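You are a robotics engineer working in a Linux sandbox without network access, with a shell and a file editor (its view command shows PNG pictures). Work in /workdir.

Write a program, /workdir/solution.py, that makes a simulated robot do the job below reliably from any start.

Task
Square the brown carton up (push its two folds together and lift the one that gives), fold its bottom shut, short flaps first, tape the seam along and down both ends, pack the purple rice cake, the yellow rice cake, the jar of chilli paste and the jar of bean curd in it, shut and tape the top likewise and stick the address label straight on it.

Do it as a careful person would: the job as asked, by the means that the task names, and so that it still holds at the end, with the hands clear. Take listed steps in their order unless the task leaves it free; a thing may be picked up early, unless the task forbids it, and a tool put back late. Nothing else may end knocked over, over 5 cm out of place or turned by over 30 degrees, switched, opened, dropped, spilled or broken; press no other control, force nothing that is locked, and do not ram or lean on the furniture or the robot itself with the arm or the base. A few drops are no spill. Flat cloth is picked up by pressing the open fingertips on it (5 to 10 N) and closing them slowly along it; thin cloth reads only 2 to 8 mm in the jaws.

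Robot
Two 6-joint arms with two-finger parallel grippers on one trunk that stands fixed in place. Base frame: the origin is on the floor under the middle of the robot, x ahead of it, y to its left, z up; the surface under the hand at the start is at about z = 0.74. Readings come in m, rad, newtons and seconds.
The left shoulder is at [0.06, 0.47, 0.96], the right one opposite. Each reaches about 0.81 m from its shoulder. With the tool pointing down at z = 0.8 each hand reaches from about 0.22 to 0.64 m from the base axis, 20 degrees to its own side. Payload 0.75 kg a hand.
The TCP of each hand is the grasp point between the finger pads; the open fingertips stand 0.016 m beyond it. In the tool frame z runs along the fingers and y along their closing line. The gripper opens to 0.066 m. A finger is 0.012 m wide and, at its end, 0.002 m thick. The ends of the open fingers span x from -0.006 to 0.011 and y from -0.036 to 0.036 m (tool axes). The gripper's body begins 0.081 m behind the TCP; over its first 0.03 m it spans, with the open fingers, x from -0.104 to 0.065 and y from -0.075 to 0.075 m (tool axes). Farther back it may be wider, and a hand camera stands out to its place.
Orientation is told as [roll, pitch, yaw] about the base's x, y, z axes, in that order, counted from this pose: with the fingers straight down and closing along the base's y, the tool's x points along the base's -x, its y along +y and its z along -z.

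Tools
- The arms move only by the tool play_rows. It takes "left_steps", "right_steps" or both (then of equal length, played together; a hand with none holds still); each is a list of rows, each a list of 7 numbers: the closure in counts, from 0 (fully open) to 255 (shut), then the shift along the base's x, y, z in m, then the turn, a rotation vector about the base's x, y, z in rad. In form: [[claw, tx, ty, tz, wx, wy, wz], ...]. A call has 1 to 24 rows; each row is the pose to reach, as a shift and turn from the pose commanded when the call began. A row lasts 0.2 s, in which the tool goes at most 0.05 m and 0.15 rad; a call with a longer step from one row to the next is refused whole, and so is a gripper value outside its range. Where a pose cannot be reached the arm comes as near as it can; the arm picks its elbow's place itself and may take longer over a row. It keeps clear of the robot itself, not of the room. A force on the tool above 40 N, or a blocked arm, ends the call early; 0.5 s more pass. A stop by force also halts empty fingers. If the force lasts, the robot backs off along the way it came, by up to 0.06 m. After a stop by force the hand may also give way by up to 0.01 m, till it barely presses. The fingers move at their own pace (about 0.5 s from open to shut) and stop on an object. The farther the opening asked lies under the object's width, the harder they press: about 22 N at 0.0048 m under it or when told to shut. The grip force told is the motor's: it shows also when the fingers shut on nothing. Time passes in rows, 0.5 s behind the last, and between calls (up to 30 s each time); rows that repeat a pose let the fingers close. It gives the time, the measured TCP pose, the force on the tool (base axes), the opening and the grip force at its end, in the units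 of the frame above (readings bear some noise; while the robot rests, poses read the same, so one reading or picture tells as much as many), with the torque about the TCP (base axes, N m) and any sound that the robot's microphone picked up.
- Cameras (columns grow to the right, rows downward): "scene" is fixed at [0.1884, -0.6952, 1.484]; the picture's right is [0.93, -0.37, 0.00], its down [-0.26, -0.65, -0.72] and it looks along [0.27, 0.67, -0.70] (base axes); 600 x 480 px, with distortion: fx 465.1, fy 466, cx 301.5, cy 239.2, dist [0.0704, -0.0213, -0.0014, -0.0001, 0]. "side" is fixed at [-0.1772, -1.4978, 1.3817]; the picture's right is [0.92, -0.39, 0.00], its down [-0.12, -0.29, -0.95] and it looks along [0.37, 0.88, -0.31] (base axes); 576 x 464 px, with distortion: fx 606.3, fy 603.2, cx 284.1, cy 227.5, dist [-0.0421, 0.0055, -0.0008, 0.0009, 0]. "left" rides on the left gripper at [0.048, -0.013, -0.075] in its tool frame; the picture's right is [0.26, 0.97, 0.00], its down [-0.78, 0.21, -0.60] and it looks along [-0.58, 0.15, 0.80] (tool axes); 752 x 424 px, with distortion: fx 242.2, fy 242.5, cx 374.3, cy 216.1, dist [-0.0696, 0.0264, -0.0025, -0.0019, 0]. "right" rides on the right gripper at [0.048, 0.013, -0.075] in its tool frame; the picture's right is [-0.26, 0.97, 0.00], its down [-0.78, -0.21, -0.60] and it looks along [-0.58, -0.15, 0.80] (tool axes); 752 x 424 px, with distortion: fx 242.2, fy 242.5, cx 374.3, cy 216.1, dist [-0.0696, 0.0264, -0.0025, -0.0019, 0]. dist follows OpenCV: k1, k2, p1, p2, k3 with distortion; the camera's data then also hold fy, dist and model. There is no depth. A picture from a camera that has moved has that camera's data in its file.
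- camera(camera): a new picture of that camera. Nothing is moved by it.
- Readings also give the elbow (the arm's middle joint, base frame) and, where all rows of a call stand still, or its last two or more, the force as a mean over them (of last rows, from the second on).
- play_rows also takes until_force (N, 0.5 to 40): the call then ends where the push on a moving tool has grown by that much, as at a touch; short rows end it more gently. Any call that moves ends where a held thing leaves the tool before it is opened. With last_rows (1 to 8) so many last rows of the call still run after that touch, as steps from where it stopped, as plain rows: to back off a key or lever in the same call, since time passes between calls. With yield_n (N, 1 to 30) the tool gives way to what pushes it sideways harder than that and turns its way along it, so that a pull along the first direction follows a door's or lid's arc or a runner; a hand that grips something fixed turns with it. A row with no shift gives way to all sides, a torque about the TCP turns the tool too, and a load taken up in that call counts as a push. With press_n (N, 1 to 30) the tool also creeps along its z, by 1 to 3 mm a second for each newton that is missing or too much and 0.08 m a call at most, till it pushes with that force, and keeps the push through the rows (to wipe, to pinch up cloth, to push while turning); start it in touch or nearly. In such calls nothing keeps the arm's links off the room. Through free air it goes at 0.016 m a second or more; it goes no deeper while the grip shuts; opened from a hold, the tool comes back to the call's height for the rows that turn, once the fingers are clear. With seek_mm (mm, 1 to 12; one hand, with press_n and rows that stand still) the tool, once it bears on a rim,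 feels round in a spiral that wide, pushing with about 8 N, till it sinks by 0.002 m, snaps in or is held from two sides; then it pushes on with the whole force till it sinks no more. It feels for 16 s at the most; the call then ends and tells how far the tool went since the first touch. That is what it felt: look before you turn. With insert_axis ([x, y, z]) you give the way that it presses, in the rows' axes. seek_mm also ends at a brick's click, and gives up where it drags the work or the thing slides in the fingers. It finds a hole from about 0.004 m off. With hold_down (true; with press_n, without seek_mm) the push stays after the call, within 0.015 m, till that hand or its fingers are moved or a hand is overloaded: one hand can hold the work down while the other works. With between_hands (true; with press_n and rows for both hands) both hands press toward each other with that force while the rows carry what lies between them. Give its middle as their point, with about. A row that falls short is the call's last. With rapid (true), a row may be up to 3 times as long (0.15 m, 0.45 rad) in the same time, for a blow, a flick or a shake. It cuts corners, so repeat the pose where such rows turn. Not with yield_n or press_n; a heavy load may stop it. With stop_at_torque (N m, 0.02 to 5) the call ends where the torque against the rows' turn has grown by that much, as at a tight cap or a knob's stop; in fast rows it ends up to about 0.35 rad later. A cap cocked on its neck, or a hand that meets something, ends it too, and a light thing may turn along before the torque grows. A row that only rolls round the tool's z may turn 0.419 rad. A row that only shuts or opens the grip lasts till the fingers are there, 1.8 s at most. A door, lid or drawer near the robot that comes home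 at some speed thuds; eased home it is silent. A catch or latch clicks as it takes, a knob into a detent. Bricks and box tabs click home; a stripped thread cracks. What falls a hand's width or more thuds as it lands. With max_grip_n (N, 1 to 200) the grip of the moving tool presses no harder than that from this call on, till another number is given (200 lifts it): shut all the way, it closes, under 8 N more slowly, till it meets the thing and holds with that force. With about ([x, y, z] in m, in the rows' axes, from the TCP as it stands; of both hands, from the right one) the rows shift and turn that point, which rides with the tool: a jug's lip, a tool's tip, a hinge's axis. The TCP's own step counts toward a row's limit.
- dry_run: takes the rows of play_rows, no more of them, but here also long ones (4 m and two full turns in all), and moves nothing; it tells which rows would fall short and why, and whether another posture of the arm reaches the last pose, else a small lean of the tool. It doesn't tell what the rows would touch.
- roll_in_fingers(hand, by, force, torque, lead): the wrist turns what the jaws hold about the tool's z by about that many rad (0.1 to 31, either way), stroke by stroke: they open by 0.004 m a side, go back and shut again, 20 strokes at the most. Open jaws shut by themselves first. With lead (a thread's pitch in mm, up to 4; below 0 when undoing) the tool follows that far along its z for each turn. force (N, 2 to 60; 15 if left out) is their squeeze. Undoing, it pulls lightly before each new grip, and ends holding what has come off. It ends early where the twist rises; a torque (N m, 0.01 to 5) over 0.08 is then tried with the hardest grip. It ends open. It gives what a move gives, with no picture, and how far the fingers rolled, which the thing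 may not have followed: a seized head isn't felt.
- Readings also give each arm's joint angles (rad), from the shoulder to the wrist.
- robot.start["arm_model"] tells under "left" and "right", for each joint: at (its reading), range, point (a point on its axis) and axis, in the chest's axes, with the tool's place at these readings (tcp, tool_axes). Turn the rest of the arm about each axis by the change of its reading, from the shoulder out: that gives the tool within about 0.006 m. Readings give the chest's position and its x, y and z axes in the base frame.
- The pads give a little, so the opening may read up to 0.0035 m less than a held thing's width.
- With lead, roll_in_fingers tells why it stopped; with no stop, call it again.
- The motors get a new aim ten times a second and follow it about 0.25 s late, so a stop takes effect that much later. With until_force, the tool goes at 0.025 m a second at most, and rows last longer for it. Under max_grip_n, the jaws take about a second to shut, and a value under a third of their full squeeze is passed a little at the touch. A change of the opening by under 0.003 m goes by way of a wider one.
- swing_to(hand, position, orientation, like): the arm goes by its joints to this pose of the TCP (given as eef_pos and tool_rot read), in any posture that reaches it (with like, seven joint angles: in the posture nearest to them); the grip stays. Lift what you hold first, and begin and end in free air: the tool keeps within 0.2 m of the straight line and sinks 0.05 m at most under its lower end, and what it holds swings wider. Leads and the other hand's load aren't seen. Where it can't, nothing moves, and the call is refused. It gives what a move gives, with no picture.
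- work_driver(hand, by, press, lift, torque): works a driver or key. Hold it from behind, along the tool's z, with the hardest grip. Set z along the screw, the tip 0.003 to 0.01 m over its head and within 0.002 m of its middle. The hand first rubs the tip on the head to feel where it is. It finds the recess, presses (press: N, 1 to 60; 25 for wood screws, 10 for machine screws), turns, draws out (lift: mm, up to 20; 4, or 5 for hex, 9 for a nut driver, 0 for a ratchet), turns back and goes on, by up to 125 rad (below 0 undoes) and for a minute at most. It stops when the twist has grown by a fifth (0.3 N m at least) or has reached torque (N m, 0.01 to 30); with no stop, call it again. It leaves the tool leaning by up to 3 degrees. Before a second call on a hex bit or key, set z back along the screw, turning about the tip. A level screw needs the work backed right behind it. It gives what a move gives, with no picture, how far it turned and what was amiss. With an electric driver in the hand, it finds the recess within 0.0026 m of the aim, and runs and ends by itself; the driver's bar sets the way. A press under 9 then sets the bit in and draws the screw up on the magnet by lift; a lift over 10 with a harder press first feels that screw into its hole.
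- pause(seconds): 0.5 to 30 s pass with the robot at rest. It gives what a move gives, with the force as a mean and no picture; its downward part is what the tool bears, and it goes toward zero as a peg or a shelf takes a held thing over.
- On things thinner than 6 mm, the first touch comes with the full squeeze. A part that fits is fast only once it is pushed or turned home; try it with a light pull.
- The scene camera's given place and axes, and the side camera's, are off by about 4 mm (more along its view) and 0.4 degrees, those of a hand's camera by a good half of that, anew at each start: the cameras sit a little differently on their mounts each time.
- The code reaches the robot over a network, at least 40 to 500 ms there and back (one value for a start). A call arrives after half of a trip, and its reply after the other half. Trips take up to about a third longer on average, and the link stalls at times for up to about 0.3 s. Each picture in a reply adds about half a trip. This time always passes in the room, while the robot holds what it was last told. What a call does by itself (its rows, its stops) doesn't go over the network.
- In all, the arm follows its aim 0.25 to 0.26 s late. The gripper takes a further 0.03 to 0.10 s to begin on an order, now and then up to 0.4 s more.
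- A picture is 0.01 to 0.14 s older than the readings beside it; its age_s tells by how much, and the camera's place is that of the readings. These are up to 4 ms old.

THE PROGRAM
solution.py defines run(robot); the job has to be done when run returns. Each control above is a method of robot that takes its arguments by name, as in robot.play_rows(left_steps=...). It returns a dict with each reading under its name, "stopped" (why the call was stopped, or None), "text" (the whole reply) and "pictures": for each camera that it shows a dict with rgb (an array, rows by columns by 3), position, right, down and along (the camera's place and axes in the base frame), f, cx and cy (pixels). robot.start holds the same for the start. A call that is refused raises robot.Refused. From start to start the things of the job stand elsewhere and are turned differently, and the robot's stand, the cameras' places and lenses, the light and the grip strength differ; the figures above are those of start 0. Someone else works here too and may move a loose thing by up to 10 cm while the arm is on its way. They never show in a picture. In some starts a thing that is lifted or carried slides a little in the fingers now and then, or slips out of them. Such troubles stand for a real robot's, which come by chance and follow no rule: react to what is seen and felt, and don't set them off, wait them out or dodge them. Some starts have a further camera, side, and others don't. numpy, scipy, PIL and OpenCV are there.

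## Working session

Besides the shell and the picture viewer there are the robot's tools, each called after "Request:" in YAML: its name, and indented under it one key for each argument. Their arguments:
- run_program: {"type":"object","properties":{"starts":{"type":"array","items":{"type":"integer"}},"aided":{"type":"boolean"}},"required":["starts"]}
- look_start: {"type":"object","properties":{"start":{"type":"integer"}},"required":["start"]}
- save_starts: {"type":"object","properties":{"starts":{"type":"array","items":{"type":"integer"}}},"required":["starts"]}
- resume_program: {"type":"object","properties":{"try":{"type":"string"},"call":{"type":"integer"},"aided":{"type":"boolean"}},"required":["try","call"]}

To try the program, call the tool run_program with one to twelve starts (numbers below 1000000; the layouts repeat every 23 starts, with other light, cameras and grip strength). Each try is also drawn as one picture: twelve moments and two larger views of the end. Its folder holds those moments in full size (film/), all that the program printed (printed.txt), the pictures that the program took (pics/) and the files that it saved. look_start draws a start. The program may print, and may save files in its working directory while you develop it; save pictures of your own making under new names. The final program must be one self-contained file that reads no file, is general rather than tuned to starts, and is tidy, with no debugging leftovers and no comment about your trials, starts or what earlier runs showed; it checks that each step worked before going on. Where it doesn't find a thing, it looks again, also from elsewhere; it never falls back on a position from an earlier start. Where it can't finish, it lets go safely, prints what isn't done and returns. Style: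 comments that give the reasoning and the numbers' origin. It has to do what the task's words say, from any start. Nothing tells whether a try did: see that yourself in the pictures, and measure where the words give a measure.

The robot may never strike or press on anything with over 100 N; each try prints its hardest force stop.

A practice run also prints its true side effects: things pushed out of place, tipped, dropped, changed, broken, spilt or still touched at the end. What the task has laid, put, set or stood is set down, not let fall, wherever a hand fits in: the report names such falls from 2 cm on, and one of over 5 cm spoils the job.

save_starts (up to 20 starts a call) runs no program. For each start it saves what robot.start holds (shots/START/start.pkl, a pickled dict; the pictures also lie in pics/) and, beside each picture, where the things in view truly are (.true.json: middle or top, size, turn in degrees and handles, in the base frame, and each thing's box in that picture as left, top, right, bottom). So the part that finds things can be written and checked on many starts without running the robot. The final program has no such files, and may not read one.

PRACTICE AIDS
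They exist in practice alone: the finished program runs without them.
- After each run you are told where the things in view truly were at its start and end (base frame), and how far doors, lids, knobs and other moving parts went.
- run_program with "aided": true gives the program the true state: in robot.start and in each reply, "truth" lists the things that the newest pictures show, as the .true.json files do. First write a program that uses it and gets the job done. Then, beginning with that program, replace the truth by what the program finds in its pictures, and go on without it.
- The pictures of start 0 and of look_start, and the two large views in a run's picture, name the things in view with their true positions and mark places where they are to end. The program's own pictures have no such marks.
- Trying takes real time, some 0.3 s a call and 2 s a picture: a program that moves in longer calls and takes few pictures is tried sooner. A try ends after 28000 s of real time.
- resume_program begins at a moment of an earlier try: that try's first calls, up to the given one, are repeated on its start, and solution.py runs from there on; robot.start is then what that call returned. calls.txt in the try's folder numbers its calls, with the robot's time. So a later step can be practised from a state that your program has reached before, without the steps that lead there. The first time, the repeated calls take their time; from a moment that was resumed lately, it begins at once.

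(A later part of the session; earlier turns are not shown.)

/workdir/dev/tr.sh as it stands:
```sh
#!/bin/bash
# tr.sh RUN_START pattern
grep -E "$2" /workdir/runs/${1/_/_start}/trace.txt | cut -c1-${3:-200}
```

```bash
cd /workdir && cat src/sight.py && cat dev/dry.py | head -120
```

```text
from core import *

# ---------------------------------------------------------------- pictures

DARK, LIGHT, GREEN, BROWN, CREAM, ORANGE, YELLOW, RED, PURPLE, PRINT = range(10)
# Typical (log red/green, log blue/green) of each surface once the greys are balanced.
SHADES = [(LIGHT, 0, 0), (LIGHT, 0.08, 0.08), (GREEN, -0.23, -0.17), (BROWN, 0.2, -0.25), (BROWN, 0.23, -0.42),
          (CREAM, 0.04, -0.21), (ORANGE, 0.42, -0.55), (ORANGE, 0.39, -0.85), (YELLOW, 0.14, -0.78),
          (YELLOW, 0.19, -1.2), (RED, 0.75, -0.08), (RED, 1.1, -0.2), (PURPLE, 0.33, 0.33), (PRINT, -0.55, -0.45)]


def chroma(rgb):
    light = np.log(cv2.GaussianBlur(rgb.astype(np.float32), (0, 0), 0.8) + 4)
    return light[..., [0, 2]] - light[..., [1]], light[..., 1]


def colour_cast(rgb):
    """The chroma of the picture's greys: walls, the robot and its fingers."""
    shade, light = chroma(rgb)
    shade, cast = shade[light > 3.6], np.zeros(2)
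    for radius in (0.2, 0.12, 0.08):
        cast = np.median(shade[np.linalg.norm(shade - cast, axis=1) < radius], axis=0)
    return cast


def grow(mask, pixels):
    """The mask widened, or with a negative count narrowed, by so many pixels."""
    disc = cv2.getStructuringElement(cv2.MORPH_ELLIPSE, (2 * abs(pixels) + 1,) * 2)
    return (cv2.dilate if pixels > 0 else cv2.erode)(mask.astype(np.uint8), disc) > 0


def blobs(mask, least):
    """The mask's connected pieces of at least so many pixels, the largest first."""
    count, labels, stats, _ = cv2.connectedComponentsWithStats(mask.astype(np.uint8))
    return [labels == k for k in 1 + np.argsort(-stats[1:, 4]) if stats[k, 4] >= least]


class View:
    """A picture with its camera and the colour class of each pixel."""

    def __init__(self, picture, cast, arm=None):
        self.rgb, self.mount = picture["rgb"], arm or "scene"
        self.position = vec(*picture["position"])
        self.axes = np.array([picture["right"], picture["down"], picture["along"]], float)
        self.lens = vec([picture["f"], 0, picture["cx"]], [0, picture.get("fy", picture["f"]), picture["cy"]], [0, 0, 1])
        self.dist = vec(*picture.get("dist", (0,) * 5))
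        self.f = picture["f"]
        self.pivot = arm.p if arm else self.position
        shade, self.light = chroma(self.rgb)
        self.shade = shade - cast.astype(np.float32)
        gaps = [(self.shade[..., 0] - a) ** 2 + (self.shade[..., 1] - b) ** 2 for _, a, b in SHADES]
        self.colour = np.array([name for name, _, _ in SHADES])[np.argmin(gaps, axis=0)]
        self.colour[(self.light < 3.1) & (self.colour != RED) | (self.light < 4.5) & (self.colour == LIGHT)] = DARK

    def shows(self, *colours):
        return np.isin(self.colour, colours)

    def rays(self, pixels):
        flat = cv2.undistortPoints(np.array(pixels, float).reshape(-1, 1, 2), self.lens, self.dist)[:, 0]
        rays = np.column_stack([flat, np.ones(len(flat))]) @ self.axes
        return rays / np.linalg.norm(rays, axis=1, keepdims=True)

    def on_level(self, pixels, z):
        rays = self.rays(pixels)
        return self.position + rays * ((z - self.position[2]) / np.minimum(rays[:, 2], -1e-3))[:, None]

    def project(self, points):
        """The pixels of the points; those behind the camera or far to its side land outside the picture."""
        local = (np.reshape(points, (-1, 3)) - self.position) @ self.axes.T
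        x, y = (local[:, :2] / np.maximum(local[:, 2:], 1e-6)).T
        r2 = np.minimum(x * x + y * y, 4.0)
        k1, k2, p1, p2, _ = self.dist
        scale = 1 + k1 * r2 + k2 * r2 * r2
        flat = np.column_stack([x * scale + 2 * p1 * x * y + p2 * (r2 + 2 * x * x),
                                y * scale + 2 * p2 * x * y + p1 * (r2 + 2 * y * y)])
        return np.where(r2[:, None] < 4.0, flat * np.diag(self.lens)[:2] + self.lens[:2, 2], -1e4)

    def sample(self, image, points, outside=0):
        """The image's values at the points."""
        x, y = np.round(self.project(points)).astype(int).T
        inside = (x >= 0) & (y >= 0) & (x < image.shape[1]) & (y < image.shape[0])
        values = np.full((len(x), *image.shape[2:]), outside, image.dtype)
        values[inside] = image[y[inside], x[inside]]
        return values.reshape(np.shape(points)[:-1] + image.shape[2:])

    def corrected(self, error):
        """The same picture with its camera turned about the pivot and shifted."""
        view, R = copy.copy(self), rot(error[:3])
        view.position, view.axes = self.pivot + error[3:] + R @ (self.position - self.pivot), self.axes @ R.T
        return view

    def outside(self, parts, rays):
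        """By how many pixels each ray passes outside the convex parts; negative inside."""
        distance = np.full(len(rays), np.inf)
        for points in parts:
            faces = ConvexHull(np.vstack([points - self.position, np.zeros(3)])).equations
            sides = faces[np.abs(faces[:, 3]) < 1e-9, :3]
            if len(sides):
                distance = np.minimum(distance, (rays @ sides.T).max(axis=1))
        return np.minimum(distance, 1) * self.f

    def silhouette(self, parts, margin=0):
        """The pixels that the parts cover, widened by a margin in pixels."""
        height, width = self.colour.shape
        grid = np.stack(np.meshgrid(np.arange(1.5, width, 4), np.arange(1.5, height, 4)), axis=-1)
        distance = self.outside(parts, self.rays(grid)).reshape(grid.shape[:2])
        return cv2.resize(distance, None, fx=4, fy=4)[:height, :width] < margin

    def outline(self, mask, behind=(GREEN,), count=240):
        """Pixels along the mask's border, which of them border on what can only lie behind the thing,
        and the choice of a model's parts that they outline."""
        to_mask, to_ground = (cv2.distanceTransform((~region).astype(np.uint8), cv2.DIST_L2, 5)
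                              for region in (mask, grow(grow(self.shows(*behind) & ~mask, -1), 1)))
        # Blur leaves a fringe of mixed colour; the true edge runs along its middle.
        fringe = to_mask + to_ground < 6.5
        contours, _ = cv2.findContours((mask | fringe & (to_mask < to_ground)).astype(np.uint8),
                                       cv2.RETR_EXTERNAL, cv2.CHAIN_APPROX_NONE)
        pixels = np.vstack([contour[:, 0] for contour in contours] + [np.zeros((0, 2), int)])
        pixels = pixels[::len(pixels) // count + 1]
        return self, pixels, to_ground[pixels[:, 1], pixels[:, 0]] < 3.5, list

    def cut_edges(self, within, count=80):
        """The same for the ends of a carton's flaps. They show the corrugation, which has contrast in all directions."""
        rows, columns = np.gradient(self.light)
        a, b, c = (cv2.GaussianBlur(product, (0, 0), 1.6) for product in (rows * rows, columns * columns, rows * columns))
        contrast = np.sqrt(np.maximum((a + b) / 2 - np.hypot((a - b) / 2, c), 0))
        least = max(0.018, 3 * np.median(contrast[within]))
        pixels = np.argwhere(within & (contrast > least) & (contrast > 0.8 * cv2.dilate(contrast, np.ones((5, 5)))))[:, ::-1]
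        pixels = pixels[::max(len(pixels) // count + 1, 4)]
        return self, pixels, np.ones(len(pixels), bool), lambda parts: [flap[1::2] for flap in parts[1:]]


class Fit:
    """A model laid over its outlines in one or more pictures.

    shape(*values) gives the model as convex point sets. The values begin at `guess` and are expected
    within `spread` of it. Each camera's pose error is an unknown too, within what the task states;
    the result is told as the `trusted` arm's readings would tell it."""

    def __init__(self, shape, guess, spread, outlines, trusted=None):
        outlines = [outline for outline in outlines if len(outline[1]) > 8]
        mounts = list(dict.fromkeys(view.mount for view, *_ in outlines))
        scales = np.reshape([[0.05] * 3 + [0.0005 if mount is trusted else 0.006] * 2 + [0.004] if isinstance(mount, Arm)
                             else [0.005] * 6 for mount in mounts], (-1, 6))
        rays = [view.rays(pixels) for view, pixels, *_ in outlines]
        owner = [mounts.index(view.mount) for view, *_ in outlines]
        sure = np.concatenate([outline[2] for outline in outlines] + [np.zeros(0, bool)])
        guess, spread, size = vec(*guess), vec(*spread), len(guess)
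        own = np.repeat(owner, [len(ray) for ray in rays])[:, None] == np.arange(len(mounts))

        def misses(x, nudge=0):
            """How far outside the model each border pixel lies; as such it is half a pixel inside."""
            parts, errors = shape(*(guess + x[:size] * spread)), (x[size:].reshape(-1, 6) + nudge) * scales
            return np.concatenate([view.corrected(errors[k]).outside(choice(parts), ray @ rot(errors[k, :3]).T) + 0.6
                                   for (view, _, _, choice), ray, k in zip(outlines, rays, owner)] + [np.zeros(0)])

        # Gauss-Newton steps in units of the spreads, with ever less weight on pixels that lie far off.
        x, unknowns = np.zeros(size + scales.size), np.eye(size + scales.size)
        gap = misses(x)
        for tolerance in (16, 12, 8, 6, 4, 3, 2, 1.5, 1.5, 1.5) if outlines else ():
            by_value = np.array([misses(x + 0.01 * nudge) - gap for nudge in unknowns[:size]]).T
            by_error = np.array([misses(x, 0.01 * nudge) - gap for nudge in np.eye(6)]).T
            slopes = np.hstack([by_value, (own[:, :, None] * by_error[:, None]).reshape(len(gap), -1)]) / 0.01
            # A border on what may hide the thing only has to lie within it.
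            weights = 0.36 * (sure | (gap > 0)) / (tolerance ** 2 + gap ** 2)
            x = x - np.linalg.solve(slopes.T * weights @ slopes + unknowns, slopes.T * weights @ gap + x)
            gap = misses(x)
        self.values = guess + x[:size] * spread
        self.parts = shape(*self.values)
        self.errors = dict(zip(mounts, x[size:].reshape(-1, 6) * scales))
        self.agreeing = sure & (np.abs(gap) < 2.5)
        self.support = int(self.agreeing.sum())
        self.agreement = self.support / max((sure | (gap > 2.5)).sum(), 1)

    def corrected(self, view):
        return view.corrected(self.errors.get(view.mount, np.zeros(6)))


# ---------------------------------------------------------------- shapes

def box(centre, axes, size):
    signs = np.array(list(itertools.product((-0.5, 0.5), repeat=3)))
    return centre + (signs * size) @ np.transpose(axes)


def drum(centre, axes, rings):
    """A round body about the third axis, from its (height, radius) rings."""
    c, s = cos_sin(np.arange(0, 360, 15))
    return centre + np.vstack([np.column_stack([c * r, s * r, 0 * c + h]) for h, r in rings]) @ np.transpose(axes)
#!/usr/bin/env python3
"""kinematic dry run of all stages on the layouts: reach and clearance from everything but the carton"""
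import sys,os,pickle,traceback,collections; sys.path[:0]=['/workdir/dev','/workdir/src']
from stages import *
import harness, square, tape, vis, t_survey
from truth import things
def layout(s):
    f='/workdir/dev/layout_%d.pkl'%s
    if os.path.exists(f): return pickle.load(open(f,'rb'))
    V=vis.start_views(s); T=things(s); views=[V[k] for k in ('scene','left','right')]; P={}; others=[]
    for th in things_of_the_job():
        t=t_survey.true_place(T,th.name)
        if t is None:
            p=th.search(views,flat_shape(Place(*P['flat carton']))+others if th.name=='leaflet' else [])
            t=None if p is None else th.fit(views,p).values if th.colours else p.values
        P[th.name]=t
        if t is not None: others+=th.shape(Place(*t))
    green=blobs(grow(np.any([v.sample(v.shows(GREEN),GRID,False) for v in views],axis=0),-2),1000)
    P['table']=ConvexHull(GRID[np.any(green,axis=0)][:,:2]).equations
    pickle.dump(P,open(f,'wb')); return P
class Fake:
    def __init__(s,n): s.start=pickle.load(open('/workdir/shots/%d/start.pkl'%n,'rb')); s.t=0
    def play_rows(s,**k): s.t+=0.8+0.2*len(k.get('left_steps') or k.get('right_steps')); return dict(stopped=None,text='')
    def pause(s,seconds): s.t+=seconds
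JOLT=float(os.environ.get('JOLT',0)); RNG=np.random.default_rng()
class Dry(Worker):
    def read(w,r): pass
    def move(w,paths,**k):
        paths=listed(paths); fr=[f.name for f in traceback.extract_stack() if f.filename.startswith('/workdir/src') and 'motion' not in f.filename and f.name[0]!='<']
        for a,ways in paths.items():
            for way in ways:
                q=a.nearest(way.p,way.R,a.q_goal)
                if q is None: continue
                for name in w.room.faces:
                    if name in('carton','flat carton') or (fr[-1],name) in (('take_gun','tape gun'),('put_gun_back','tape gun')) or fr[-1] in('pick','set_aside') and name in w.busy: continue
                    r=copy.copy(w.room); r.faces={name:w.room.faces[name]}
                    p,R,places,_=a.fk(q); fin=FINGER_BALLS+vec(0,(way.gap if way.gap is not None else a.gap)/2,0,0); balls=np.vstack([HAND_BALLS,fin,fin*vec(1,-1,1,1),a.carried])
                    d=(r.distance(p+balls[:,:3]@R.T)-balls[:,3]).min(); key=(fr[-1],a.name[0],name.split()[-1] if 'rice' not in name else name[:6]); w.worst[key]=min(w.worst.get(key,1),d)
        ok=Robot.move(w,paths,**k)
        for a in paths:
            a.p,a.R,a.q=a.goal.p,a.goal.R,a.q_goal; a.width=max(a.gap,0.05 if a is w.left else 0.022)
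        return ok
    def bear(w,ways,reach): w.move(ways); return dict.fromkeys(ways,0.0)
    def touch(w,directions,reach,**k):
        w.move({a:a.goal.moved(d*0.008) for a,d in directions.items()}); return []
    def view(w,*a): return None
    def look(w,*a): return []
    def find(w,thing,*a): w.busy=[thing.name]; return True
    def fit_carton(w,views,shape,guess,spread,trusted=None):
        guess=vec(*guess[0]); guess[:3]+=JOLT*RNG.choice([-1,1],3)*vec(0.009,0.009,4.5)*(not np.allclose(guess[:3],getattr(w,'last',0))); w.last=guess[:3].copy()
        f=Fit(shape,guess,spread,[]); w.room.put('carton',f.parts); return f
route=Room.route
def logged(room,arm,way,*a,**k):
    r=route(room,arm,way,*a,**k)
    if room.miss>0.012: NOTES.append('route %s %s %d'%([f.name for f in traceback.extract_stack() if f.filename.startswith('/workdir/src') and 'motion' not in f.filename and f.name[0]!='<'][-1],arm.name[0],room.miss*1e3))
    return r
Room.route=logged
ptl=square.part_the_layers
def part(w,rise):
    try: ptl(w,rise)
    except Failed as e:
        if 'did not part' not in str(e): raise RuntimeError(e)
    f=w.flat.place; w.move({w.left:w.left.goal.moved(f.at(-0.205)-w.left.goal.at)}); w.tube=f.moved(u=-WIDTH/2),22
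square.part_the_layers=part
tape.Stroke.align=lambda s,w,rolling=0:0
tape.gap_between_flaps=lambda *a:0.0
bs=tape.bare_spots
def bare(w):
    o=tape.outlines_of; tape.outlines_of=lambda *a,**k:[]
    try: return bs(w)
    finally: tape.outlines_of=o
tape.bare_spots=bare
import label
label.see_label=lambda w,shape,spread,views: np.zeros(len(spread))
Thing.search0=Thing.search
Thing.search=lambda s,views,*a,**k: Thing.search0(s,views,*a,**k) if views else True
import goods
def counted(w,thing,f=goods.move_aside): f(w,thing)
goods.move_aside=counted; import pack as packmod; sys.modules['pack'].move_aside=counted
if __name__=='__main__':
  for s in [int(a) for a in sys.argv[1:]] or range(23):
    P=layout(s); w=Dry(Fake(s)); w.worst={}; w.busy=[]; w.table=P['table']; NOTES=[]
    for k,t in w.things.items():
        if P[k] is not None: w.note(t,Place(*P[k]))
    for name,f in STAGES[1:]:
        try: f(w)
        except Exception as e:
            NOTES.append('FAILED %s %r %s'%(name,e,['%s:%d'%(os.path.basename(f.filename)[:-3],f.lineno) for f in traceback.extract_tb(e.__traceback__)][1:4])); break
    print(s,'t=%.0f'%w.robot.t,'flat %s %d'%(w.plan.flat.values.round(3),1e3*min(Room().plus('f',feeder_shape(Place(*P['label feeder']))+gun_shape(Place(*P['tape gun']))).room_for(a,[a.eased(x)]) for a,x in beside_the_folds(w,w.plan.flat).items())),'pack %.3f'%w.plan.packing.centre[1],*NOTES,'|',*['%s/%s/%s %d'%(*k,d*1e3) for k,d in w.worst.items() if d<-0.005],flush=True)
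```

```bash
cd /workdir && for r in 084_29 084_27 084_33; do echo == $r; dev/tr.sh $r 'lay_far_wall|bare' 150 | head -36; done
```

```text
== 084_29
 510 #314 lay_far_wall:160 r p514.7,-167.9,892.0 e1,-1,3 F1,0,-4 w22
 511 #315 lay_far_wall:160 r p513.1,-167.6,881.9 e-1,-1,-7 F9,2,-3 w22
 512 #316 lay_far_wall:160 r p514.6,-167.1,892.0 e1,0,3 F0,0,-6 w22
 513 #317 lay_far_wall:160 r p514.5,-166.3,887.7 e1,1,-1 F8,1,-2 w22
 514 #318 lay_far_wall:161 l p309.9,-38.0,944.1 e-3,-1,2 F-4,1,14 w65
 515 #319 lay_far_wall:162 r p494.0,-153.8,887.7 e-1,1,-1 F14,-3,-2 w23
 517 #320 lay_far_wall:164 r p493.6,-154.2,898.9 e0,0,-2 F8,-5,-7 w23
 518 #321 lay_far_wall:164 r p493.6,-154.2,916.9 e0,0,5 F1,-7,-6 w23
 519 #322 lay_far_wall:164 r p493.9,-154.0,920.6 e0,0,-2 F12,-4,-4 w23
 520 #323 lay_far_wall:164 r p493.5,-153.4,932.1 e0,1,-2 F7,-4,-7 w23
 521    true lay_far_wall:165 ('90,6,28', array([-0., -2.]), -24) w22.1 ('336,-151,881', 90) 
 521 #325 lay_far_wall:165 r p469.2,-125.4,959.7 e-24,29,5 F3,2,-5 w22
 523 #326 lay_far_wall:166 r p496.6,-153.7,980.5 e3,1,4 F4,0,-4 w22 | l p310.1,-37.8,944.4 e-3,-1,2 F0,2,14 w66
 631 #389 bare_spots:234 l p273.2,-17.6,936.1 e1,-1,-1 F1,-2,1 w66 | r p479.6,-145.9,936.2 e2,-5,-1 F-3,-1,-1 w66
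 631 bare ['122,-12']
 631 (tape_shut:264) the tape leaves a part of the seam bare
 698 #433 lay_far_wall:160 r p516.2,-164.3,889.3 e3,-4,0 F-6,-1,-6 w22
 699 #434 lay_far_wall:160 r p515.8,-160.0,889.4 e2,1,0 F-5,-1,-6 w22
 700 #435 lay_far_wall:161 l p305.3,-37.2,944.2 e-4,-1,2 F-4,3,14 w66
 702 #436 lay_far_wall:162 r p493.3,-146.6,885.6 e-2,3,-3 F8,-4,-6 w23
 703 #437 lay_far_wall:164 r p492.1,-147.4,897.7 e-1,0,-3 F8,-4,-7 w23
 704 #438 lay_far_wall:164 r p492.1,-147.4,911.7 e0,0,0 F2,-6,-7 w23
 705 #439 lay_far_wall:164 r p492.1,-146.8,918.1 e-1,1,-5 F9,-4,-6 w23
 706 #440 lay_far_wall:164 r p491.8,-146.8,929.0 e-1,1,-5 F12,-3,-4 w23
 708    true lay_far_wall:165 ('91,10,30', array([-1., -3.]), -24) w21.5 ('337,-147,881', 90) 
 708 #442 lay_far_wall:165 r p470.5,-119.9,959.8 e-22,28,5 F4,1,-3 w22
 710 #443 lay_far_wall:166 r p492.9,-147.3,973.5 e0,0,-3 F1,1,-4 w22 | l p305.4,-37.3,944.3 e-3,-1,2 F-2,1,15 w66
 808 #494 bare_spots:234 l p272.0,-14.1,935.6 e0,0,-1 F2,-2,1 w66 | r p482.8,-139.9,936.0 e4,-4,-1 F-3,-1,-2 w66
 808 bare ['122,-12', '122,-30']
 808 (tape_shut:264) the tape leaves a part of the seam bare
 873 #536 lay_far_wall:160 r p516.6,-157.4,887.7 e2,-3,-1 F-7,-1,-5 w22
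 874 #537 lay_far_wall:160 r p515.0,-154.4,889.6 e0,0,1 F0,0,-3 w22
 875 #538 lay_far_wall:161 l p303.8,-33.8,944.3 e-4,-1,2 F-4,4,14 w66
 877 #539 lay_far_wall:162 r p495.3,-140.3,885.3 e-1,3,-4 F15,-3,-2 w23
 878 #540 lay_far_wall:164 r p493.8,-142.1,899.5 e0,0,-2 F13,-4,-4 w23
 879 #541 lay_far_wall:164 r p494.1,-141.3,912.2 e0,1,0 F2,-6,-7 w23
== 084_27
 588 #304 lay_far_wall:160 r p519.0,-148.2,889.6 e0,-3,1 F-7,-2,-6 w22
 589 #305 lay_far_wall:160 r p520.2,-145.8,889.2 e1,-1,0 F-7,-2,-6 w22
 590 #306 lay_far_wall:161 l p306.6,-34.2,941.8 e-2,-3,4 F-3,2,18 w65
 592 #307 lay_far_wall:162 r p500.8,-131.6,884.9 e1,2,-4 F16,-2,-3 w24
 593 #308 lay_far_wall:164 r p499.7,-132.6,898.3 e0,1,-3 F6,-4,-6 w24
 594 #309 lay_far_wall:164 r p498.9,-132.9,911.0 e-1,1,-1 F1,-5,-8 w24
 596 #310 lay_far_wall:164 r p498.4,-132.8,923.1 e-1,1,0 F0,-6,-9 w24
 597 #311 lay_far_wall:164 r p498.0,-133.1,934.3 e-2,1,0 F-1,-6,-8 w24
 599    true lay_far_wall:165 ('134,3,6', array([-2., -0.]), -13) w23.5 ('335,-149,881', 90) 
 599 #313 lay_far_wall:165 r p495.2,-124.7,956.3 e-4,9,1 F11,-1,-1 w24
 601 #314 lay_far_wall:166 r p501.5,-133.4,971.1 e2,0,-6 F7,2,-1 w22 | l p306.7,-33.5,941.7 e-2,-2,4 F0,0,16 w65
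 715 #371 bare_spots:234 l p266.4,-8.2,936.7 e0,0,0 F1,-3,2 w66 | r p477.8,-125.4,936.2 e1,-2,-1 F-5,-1,-2 w66
 715 bare []
1100 #548 lay_far_wall:160 r p498.0,-111.7,809.2 e-1,0,3 F-5,-2,-5 w22
1102 #549 lay_far_wall:161 l p308.8,30.5,858.0 e-1,1,3 F-2,5,18 w65
1104 #550 lay_far_wall:162 r p484.6,-100.3,804.8 e3,-3,-2 F13,-4,-4 w23
1104 #551 lay_far_wall:162 r p484.4,-99.7,809.1 e0,0,3 F2,-8,-6 w23
1106 #552 lay_far_wall:164 r p482.8,-101.2,815.2 e-2,-1,-3 F7,-5,-7 w23
1107 #553 lay_far_wall:164 r p482.8,-100.8,826.3 e-2,-1,-3 F7,-5,-7 w23
1108 #554 lay_far_wall:164 r p482.4,-100.9,837.9 e-2,-1,-3 F6,-6,-7 w23
1110 #555 lay_far_wall:164 r p482.0,-100.9,848.2 e-2,-1,-3 F7,-5,-8 w23
1111    true lay_far_wall:165 ('126,-4,7', array([1., 1.]), -13) w23.2 ('322,-87,797', 90) 
1111 #557 lay_far_wall:165 r p478.8,-93.7,875.0 e-6,6,3 F4,-4,-2 w23
1113 #558 lay_far_wall:166 r p483.3,-99.3,890.6 e-1,0,-4 F4,2,-4 w22 | l p308.8,30.4,858.0 e-1,1,3 F-2,6,22 w66
1226 #615 bare_spots:234 l p276.1,50.2,855.3 e-3,-2,1 F0,-2,1 w66 | r p469.1,-98.8,856.4 e2,-2,2 F-3,-1,0 w66
1226 bare ['122,-30', '122,-46']
1226 (tape_shut:264) the tape leaves a part of the seam bare
1305 #661 lay_far_wall:160 r p498.1,-114.4,806.2 e-1,-1,0 F-4,-2,-5 w22
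1306 #662 lay_far_wall:161 l p309.5,28.1,858.1 e0,1,3 F-6,8,19 w66
1308 #663 lay_far_wall:162 r p485.3,-104.8,802.1 e4,-5,-4 F12,-4,-5 w23
1310 #664 lay_far_wall:162 r p485.2,-103.8,807.4 e-1,0,1 F3,-7,-6 w23
1311 #665 lay_far_wall:164 r p485.0,-103.7,814.4 e-1,-1,-4 F9,-4,-7 w23
1312 #666 lay_far_wall:164 r p484.8,-103.6,824.4 e-1,-1,-5 F7,-6,-8 w23
1313 #667 lay_far_wall:164 r p484.5,-103.6,835.0 e-1,-1,-6 F7,-5,-8 w23
1315 #668 lay_far_wall:164 r p483.9,-103.6,846.0 e-2,-1,-5 F6,-6,-7 w23
1316    true lay_far_wall:165 ('134,-8,-4', array([2., 1.]), -13) w23.1 ('323,-88,797', 90) 
== 084_33
 610 #372 lay_far_wall:160 r p523.7,-153.9,888.7 e1,-4,0 F-7,-2,-7 w22
 611 #373 lay_far_wall:160 r p524.9,-150.7,888.9 e2,-1,0 F-6,-1,-6 w22
 612 #374 lay_far_wall:161 l p312.3,-28.0,940.7 e-4,-4,3 F-4,0,18 w65
 614 #375 lay_far_wall:162 r p500.7,-134.9,887.2 e-3,4,-2 F5,-3,-5 w22
 615 #376 lay_far_wall:162 r p499.1,-133.5,886.2 e-1,3,-3 F14,-2,-1 w22
 616 #377 lay_far_wall:164 r p498.8,-134.2,898.1 e1,1,-3 F6,-5,-6 w22
 617 #378 lay_far_wall:164 r p498.8,-133.7,906.5 e1,2,-5 F11,-2,-5 w22
 618 #379 lay_far_wall:164 r p499.3,-132.1,920.2 e1,3,-3 F14,-2,-2 w22
 619 #380 lay_far_wall:164 r p499.5,-131.7,929.5 e1,4,-5 F12,-4,-6 w22
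 621    true lay_far_wall:165 ('96,16,22', array([ 0., -5.]), -20) w21.8 ('340,-144,881', 90) 
 621 #382 lay_far_wall:165 r p476.7,-107.7,957.5 e-21,28,2 F7,4,-2 w22
 622 #383 lay_far_wall:166 r p501.8,-133.5,971.0 e4,2,-6 F4,1,-3 w22 | l p312.3,-27.5,940.5 e-3,-4,2 F-1,1,20 w65
 721 #434 bare_spots:234 l p282.1,0.7,938.1 e4,1,1 F1,-3,1 w66 | r p490.9,-117.7,935.7 e2,-2,-1 F-4,-1,0 w66
 721 bare []
1033 #592 lay_far_wall:160 r p523.5,-97.5,807.3 e-1,-1,1 F-6,-2,-5 w22
1034 #593 lay_far_wall:161 l p320.4,21.4,857.2 e-2,-2,2 F-7,4,21 w66
1036 #594 lay_far_wall:162 r p505.3,-84.5,804.0 e0,1,-3 F15,-2,-4 w23
1037 #595 lay_far_wall:164 r p504.0,-86.1,815.1 e-1,-1,-3 F10,-3,-7 w23
1038 #596 lay_far_wall:164 r p504.6,-85.3,825.4 e0,0,-4 F10,-3,-7 w23
1039 #597 lay_far_wall:164 r p505.9,-83.2,846.7 e1,2,6 F2,-7,-6 w23
1040 #598 lay_far_wall:164 r p505.6,-82.9,856.6 e1,2,5 F2,-7,-6 w23
1042    true lay_far_wall:165 ('75,12,28', array([ 1., -1.]), -23) w21.6 ('351,-96,797', 90) 
1042 #600 lay_far_wall:165 r p473.8,-56.0,879.6 e-31,29,7 F-2,0,-7 w22
1044 #601 lay_far_wall:166 r p504.8,-85.1,892.2 e0,0,-2 F6,3,-1 w22 | l p320.3,21.4,857.1 e-2,-2,2 F-2,2,19 w66
1142 #654 bare_spots:234 l p289.5,45.0,855.3 e1,-1,1 F2,-3,0 w66 | r p497.7,-77.6,856.5 e2,-3,2 F-3,-2,-1 w66
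1142 bare []
```

```bash
cd /workdir && for r in 084_26 084_27 084_30 084_31 084_33 084_34 080_4 080_17 080_20 080_21 080_22; do echo == $r; dev/tr.sh $r 'fold_top:1(7[0-9]|6[4-9]|5[0-9])|jams' 170 | grep -E ' r p|jams' | sed -E 's/l p[^|]*\| //' | cut -c1-70 | head -14; done 2>/dev/null | head -120; grep -n "w.go(\[short_flaps(angle, 3)" src/fold.py
```

```text
== 084_26
1098 #661 fold_top:164 r p493.0,-155.6,947.1 e0,-2,0 F1,0,1 w66
1099 #662 fold_top:165 r p493.8,-155.5,908.2 e1,-2,1 F0,1,2 w66
1102 #665 fold_top:166 r p446.9,-125.0,901.9 e6,-5,3 F7,1,2 w66
1104 #666 fold_top:168 r p451.4,-102.0,848.3 e4,-4,4 F1,-2,8 w66
1106 #667 fold_top:174 r p458.2,-96.9,846.0 e5,-8,1 F-7,-6,7 w66
1130 (fold_long_flaps:48) a long flap jams on a short one
1150 #687 fold_top:164 r p496.4,-147.8,947.7 e0,-1,1 F0,0,2 w66
1151 #688 fold_top:165 r p494.8,-148.9,907.9 e-1,-2,1 F0,0,1 w66
1153 #689 fold_top:166 r p439.4,-115.0,895.4 e-4,0,-4 F4,2,-1 w66
1155 #690 fold_top:168 r p448.6,-95.7,844.7 e0,-2,0 F-1,-1,6 w66
1156 #691 fold_top:174 r p458.0,-90.0,844.3 e4,-6,0 F-6,-3,5 w66
1181 (fold_long_flaps:48) a long flap jams on a short one
1201 #711 fold_top:164 r p495.8,-141.3,943.8 e-1,-2,-3 F1,1,1 w66
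1202 #712 fold_top:165 r p496.1,-141.6,904.9 e0,-2,-2 F1,0,0 w66
== 084_27
 915 #461 fold_top:164 r p464.6,-156.4,944.6 e0,1,-2 F1,0,2 w66
 916 #462 fold_top:165 r p463.5,-156.6,905.6 e-1,1,-1 F2,1,2 w66
 918 #463 fold_top:166 r p430.9,-131.3,897.3 e15,-13,-2 F9,-2,1 w66
 920 #464 fold_top:168 r p433.7,-105.5,847.1 e10,-8,2 F1,-5,12 w66
 922 #465 fold_top:174 r p439.4,-99.0,843.3 e9,-10,-1 F-1,-5,6 w66
== 084_30
1127 #562 fold_top:164 r p490.8,-157.5,944.3 e2,-2,-2 F0,0,1 w66
1128 #563 fold_top:165 r p490.5,-157.0,903.6 e1,-2,-3 F0,-1,0 w66
1129 #564 fold_top:165 r p489.0,-155.9,904.0 e0,-1,-3 F-2,-1,-1 w66
1131 #565 fold_top:166 r p449.8,-126.8,898.1 e9,-10,-1 F7,-2,2 w66
1133 #566 fold_top:168 r p453.7,-101.5,845.4 e6,-5,1 F2,-1,7 w66
1134 #567 fold_top:174 r p459.2,-94.6,844.7 e4,-7,0 F-5,-5,8 w66
== 084_31
 744 #396 fold_top:164 r p505.2,-152.2,945.8 e-1,0,-1 F1,0,1 w66
 745 #397 fold_top:165 r p505.3,-152.3,906.9 e-1,0,0 F1,1,0 w66
 746 #398 fold_top:166 r p461.1,-129.9,899.2 e9,-8,0 F8,-1,2 w66
 748 #399 fold_top:168 r p461.9,-106.8,848.7 e5,-7,4 F0,-4,10 w66
 750 #400 fold_top:174 r p467.1,-99.1,845.7 e5,-9,1 F-6,-7,8 w66
== 084_33
 914 #535 fold_top:164 r p493.0,-149.8,949.3 e1,-2,3 F0,0,1 w66
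 915 #536 fold_top:165 r p492.9,-149.9,906.9 e1,-3,0 F1,1,1 w66
 916 #537 fold_top:166 r p448.2,-121.3,899.0 e8,-7,0 F9,0,2 w66
 918 #538 fold_top:168 r p448.7,-95.9,844.8 e4,-3,0 F0,0,6 w66
 920 #539 fold_top:174 r p453.5,-88.6,843.8 e2,-5,-1 F-6,-3,6 w66
== 084_34
 781 #434 fold_top:164 r p495.4,-148.1,943.8 e1,0,-3 F0,0,1 w66
 782 #435 fold_top:165 r p494.7,-148.5,905.0 e0,0,-2 F1,0,1 w66
 784 #436 fold_top:166 r p453.2,-121.2,899.7 e10,-7,1 F8,0,3 w66
 786 #437 fold_top:168 r p458.1,-97.6,853.8 e9,-5,9 F1,-1,12 w66
 787 #438 fold_top:174 r p461.9,-92.3,847.9 e6,-9,3 F-7,-7,10 w66
 812 (fold_long_flaps:48) a long flap jams on a short one
 833 #458 fold_top:164 r p498.1,-142.0,945.0 e-1,-1,-2 F0,0,0 w66
 834 #459 fold_top:165 r p500.2,-141.2,907.9 e1,-1,1 F1,1,0 w66
 836 #460 fold_top:166 r p441.6,-106.7,892.0 e-4,3,-7 F4,2,-1 w66
 838 #461 fold_top:168 r p448.8,-90.0,843.5 e-2,-2,-1 F-2,-1,7 w66
 839 #462 fold_top:174 r p458.2,-83.6,844.0 e2,-5,-1 F-6,-6,8 w66
== 080_4
== 080_17
 922 #445 fold_top:165 r p451.2,-104.5,841.8 e1,-1,-3 F0,0,6 w66
 923 #446 fold_top:171 r p457.8,-98.2,842.0 e1,-4,-3 F-7,-4,7 w66
 954 #456 fold_top:179 r p492.7,-167.3,900.8 e1,-1,-4 F1,1,-1 w66
== 080_20
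== 080_21
== 080_22
 884 #509 fold_top:165 r p458.7,-102.2,844.6 e6,-6,0 F0,-2,8 w66
 885 #510 fold_top:171 r p464.5,-92.4,845.1 e7,-6,0 F-4,-4,5 w66
 914 #520 fold_top:179 r p500.4,-155.6,901.8 e1,0,-3 F-3,-2,-1 w66
119:        w.go([short_flaps(angle, 3) for angle in angles], step=0.02)
168:        w.go([short_flaps(angle, 3) for angle in range(50, 101, 10)], step=0.02)
```

```bash
cd /workdir && grep -H -E "lost what it held|left the tool|leaves the tool|slid" runs/0[678]*/printed.txt | cut -c1-260 | head -30; ls -d runs/0[78]* runs/06[89]* | wc -l; ls runs/084_start27; cat runs/084_start27/printed.txt | cut -c1-250
```

```text
runs/069_start1/printed.txt:  44 ! set_aside:139 stopped in row 1 (left hand): the held thing left the tool; the commanded pose is now the measured one
runs/069_start1/printed.txt:  44 (set_aside:139) the left hand lost what it held
runs/069_start1/printed.txt:  44 FAILED in clear Slipped('the left hand lost what it held') goods:161 goods:149 goods:139 motion:110 motion:71 harness:61 motion:50
runs/069_start3/printed.txt: 190 ! stand_on_its_top:174 stopped in row 1 (left hand): the held thing left the tool; the commanded pose is now the measured one
runs/071_start4/printed.txt:survey@7   27 ! pick:110 stopped in row 3 (left hand): the held thing left the tool; the commanded pose is now the measured one
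runs/071_start4/printed.txt:  27 (pick:110) the left hand lost what it held
runs/071_start4/printed.txt:  27 FAILED in clear Slipped('the left hand lost what it held') goods:161 goods:149 goods:110 motion:71 harness:61 solution:13 motion:50
runs/072_start1/printed.txt: 420 ! lay_far_wall:141 stopped in row 6 (right hand): the held thing left the tool; the commanded pose is now the measured one
runs/072_start1/printed.txt: 420 (lay_far_wall:141) the right hand lost what it held
runs/072_start4/printed.txt: 909 ! take_gun:56 stopped in row 8 (right hand): the held thing left the tool; the commanded pose is now the measured one
runs/072_start4/printed.txt: 909 (take_gun:56) the right hand lost what it held
runs/073_start12/printed.txt:survey@7 clear@45   86 ! slide_flat:32 stopped in row 3 (right hand): the force on the tool passed its limit at 44 N (the readings are from after the stop); the commanded pose is now the measured one
runs/073_start2/printed.txt: 378 ! take_gun:56 stopped in row 8 (right hand): the held thing left the tool; the commanded pose is now the measured one
runs/073_start2/printed.txt: 378 (take_gun:56) the right hand lost what it held
runs/073_start9/printed.txt: 311 ! take_gun:56 stopped in row 10 (right hand): the held thing left the tool; the commanded pose is now the measured one
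runs/073_start9/printed.txt: 311 (take_gun:56) the right hand lost what it held
runs/073_start9/printed.txt:tape1@248 over@273  624 ! put_in:36 stopped in row 1 (left hand): the held thing left the tool; the commanded pose is now the measured one
runs/073_start9/printed.txt: 624 (put_in:36) the left hand lost what it held
runs/074_start2/printed.txt:survey@7   27 ! set_aside:140 stopped in row 1 (left hand): the held thing left the tool; the commanded pose is now the measured one
runs/074_start2/printed.txt:  27 (set_aside:140) the left hand lost what it held
runs/076_start1/printed.txt: 526 ! put_gun_back:69 stopped in row 3 (right hand): the held thing left the tool; the commanded pose is now the measured one
runs/076_start1/printed.txt: 526 (put_gun_back:69) the right hand lost what it held
runs/076_start12/printed.txt:survey@7 clear@44   80 ! slide_flat:32 stopped in row 3 (right hand): the force on the tool passed its limit at 41 N (the readings are from after the stop); the commanded pose is now the measured one
runs/076_start5/printed.txt:  47 ! pick:111 stopped in row 3 (left hand): the held thing left the tool; the commanded pose is now the measured one
runs/076_start5/printed.txt:  47 (pick:111) the left hand lost what it held
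runs/077_start1/printed.txt:  46 ! set_aside:149 stopped in row 1 (left hand): the held thing left the tool; the commanded pose is now the measured one
runs/077_start1/printed.txt:  46 (set_aside:149) the left hand lost what it held
runs/080_start17/printed.txt:survey@7 clear@28 square@98 stand@120 bottom@194  432 ! take_gun:56 stopped in row 10 (right hand): the held thing left the tool; the commanded pose is now the measured one
runs/080_start17/printed.txt: 432 (take_gun:56) the right hand lost what it held
runs/080_start17/printed.txt: 483 ! take_gun:56 stopped in row 10 (right hand): the held thing left the tool; the commanded pose is now the measured one
74
align_303.pkl
align_321.pkl
align_340.pkl
align_547.pkl
align_563.pkl
align_584.pkl
align_660.pkl
align_678.pkl
align_697.pkl
calls.txt
film
film.png
marks.pkl
pics
printed.txt
solution.py
trace.txt
   7 find label feeder NOT FOUND [0.472 0.325 0.   ]
survey@10 clear@37  124 (part_the_layers:89) the carton's layers did not part
 175 (part_the_layers:89) the carton's layers did not part
square@168 stand@189 bottom@271  538 find tape gun [ 0.45 -0.43 21.34] err 12,-19,-3 123/0.86
 541 find tape gun [ 0.45 -0.43 21.74] err 12,-14,-2 102/0.76
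 545 find tape gun [ 0.45 -0.43 22.21] err 12,-14,-2 133/0.99
tape1@377 over@390 pack@456 top@485  997 find tape gun [ 0.47 -0.43 22.51] err 20,-19,-2 127/0.91
1000 find tape gun [ 0.46 -0.43 22.48] err 15,-15,-3 92/0.80
1006 find tape gun [ 0.46 -0.43 23.21] err 12,-13,-2 125/0.96
1020 ! take_gun:56 stopped in row 6 (right hand): the held thing left the tool; the commanded pose is now the measured one
1020 (take_gun:56) a hand met something on its way
1020 FAILED in tape2  tape:260 tape:56
1023 (let_go:14) the right hand lost what it held
1049 find tape gun [ 0.47 -0.43 27.98] err 12,-12,-2 66/0.67
1052 find tape gun [ 0.47 -0.43 27.79] err 19,-16,-2 113/0.82
1056 find tape gun [ 0.47 -0.43 28.44] err 13,-13,-2 121/0.98
1226 bare ['122,-30', '122,-46']
1226 (tape_shut:264) the tape leaves a part of the seam bare
1226 FAILED in tape2  tape:264
1252 find tape gun [ 0.47 -0.43 22.66] err 17,-20,-2 131/0.94
1255 find tape gun [ 0.47 -0.42 23.22] err 14,-14,-2 89/0.73
1261 find tape gun [ 0.47 -0.42 23.72] err 12,-14,-1 122/0.97
tape2@732 1470 label ('5,-8,3', array([-7.,  4., -3., -7.])) true ('22,34,61', 85, 36)
1476 label ('13,-5,13', array([-6., 11., -4.,  7.])) true ('23,46,59', -88, 37)
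1480 label ('4,0,3', array([  6., -10.,  -5.,  -4.])) true ('23,46,61', -82, 38)
1518 label ('6,10', array([1.])) true ('2,52,1', -89, 0)
label@786 
```

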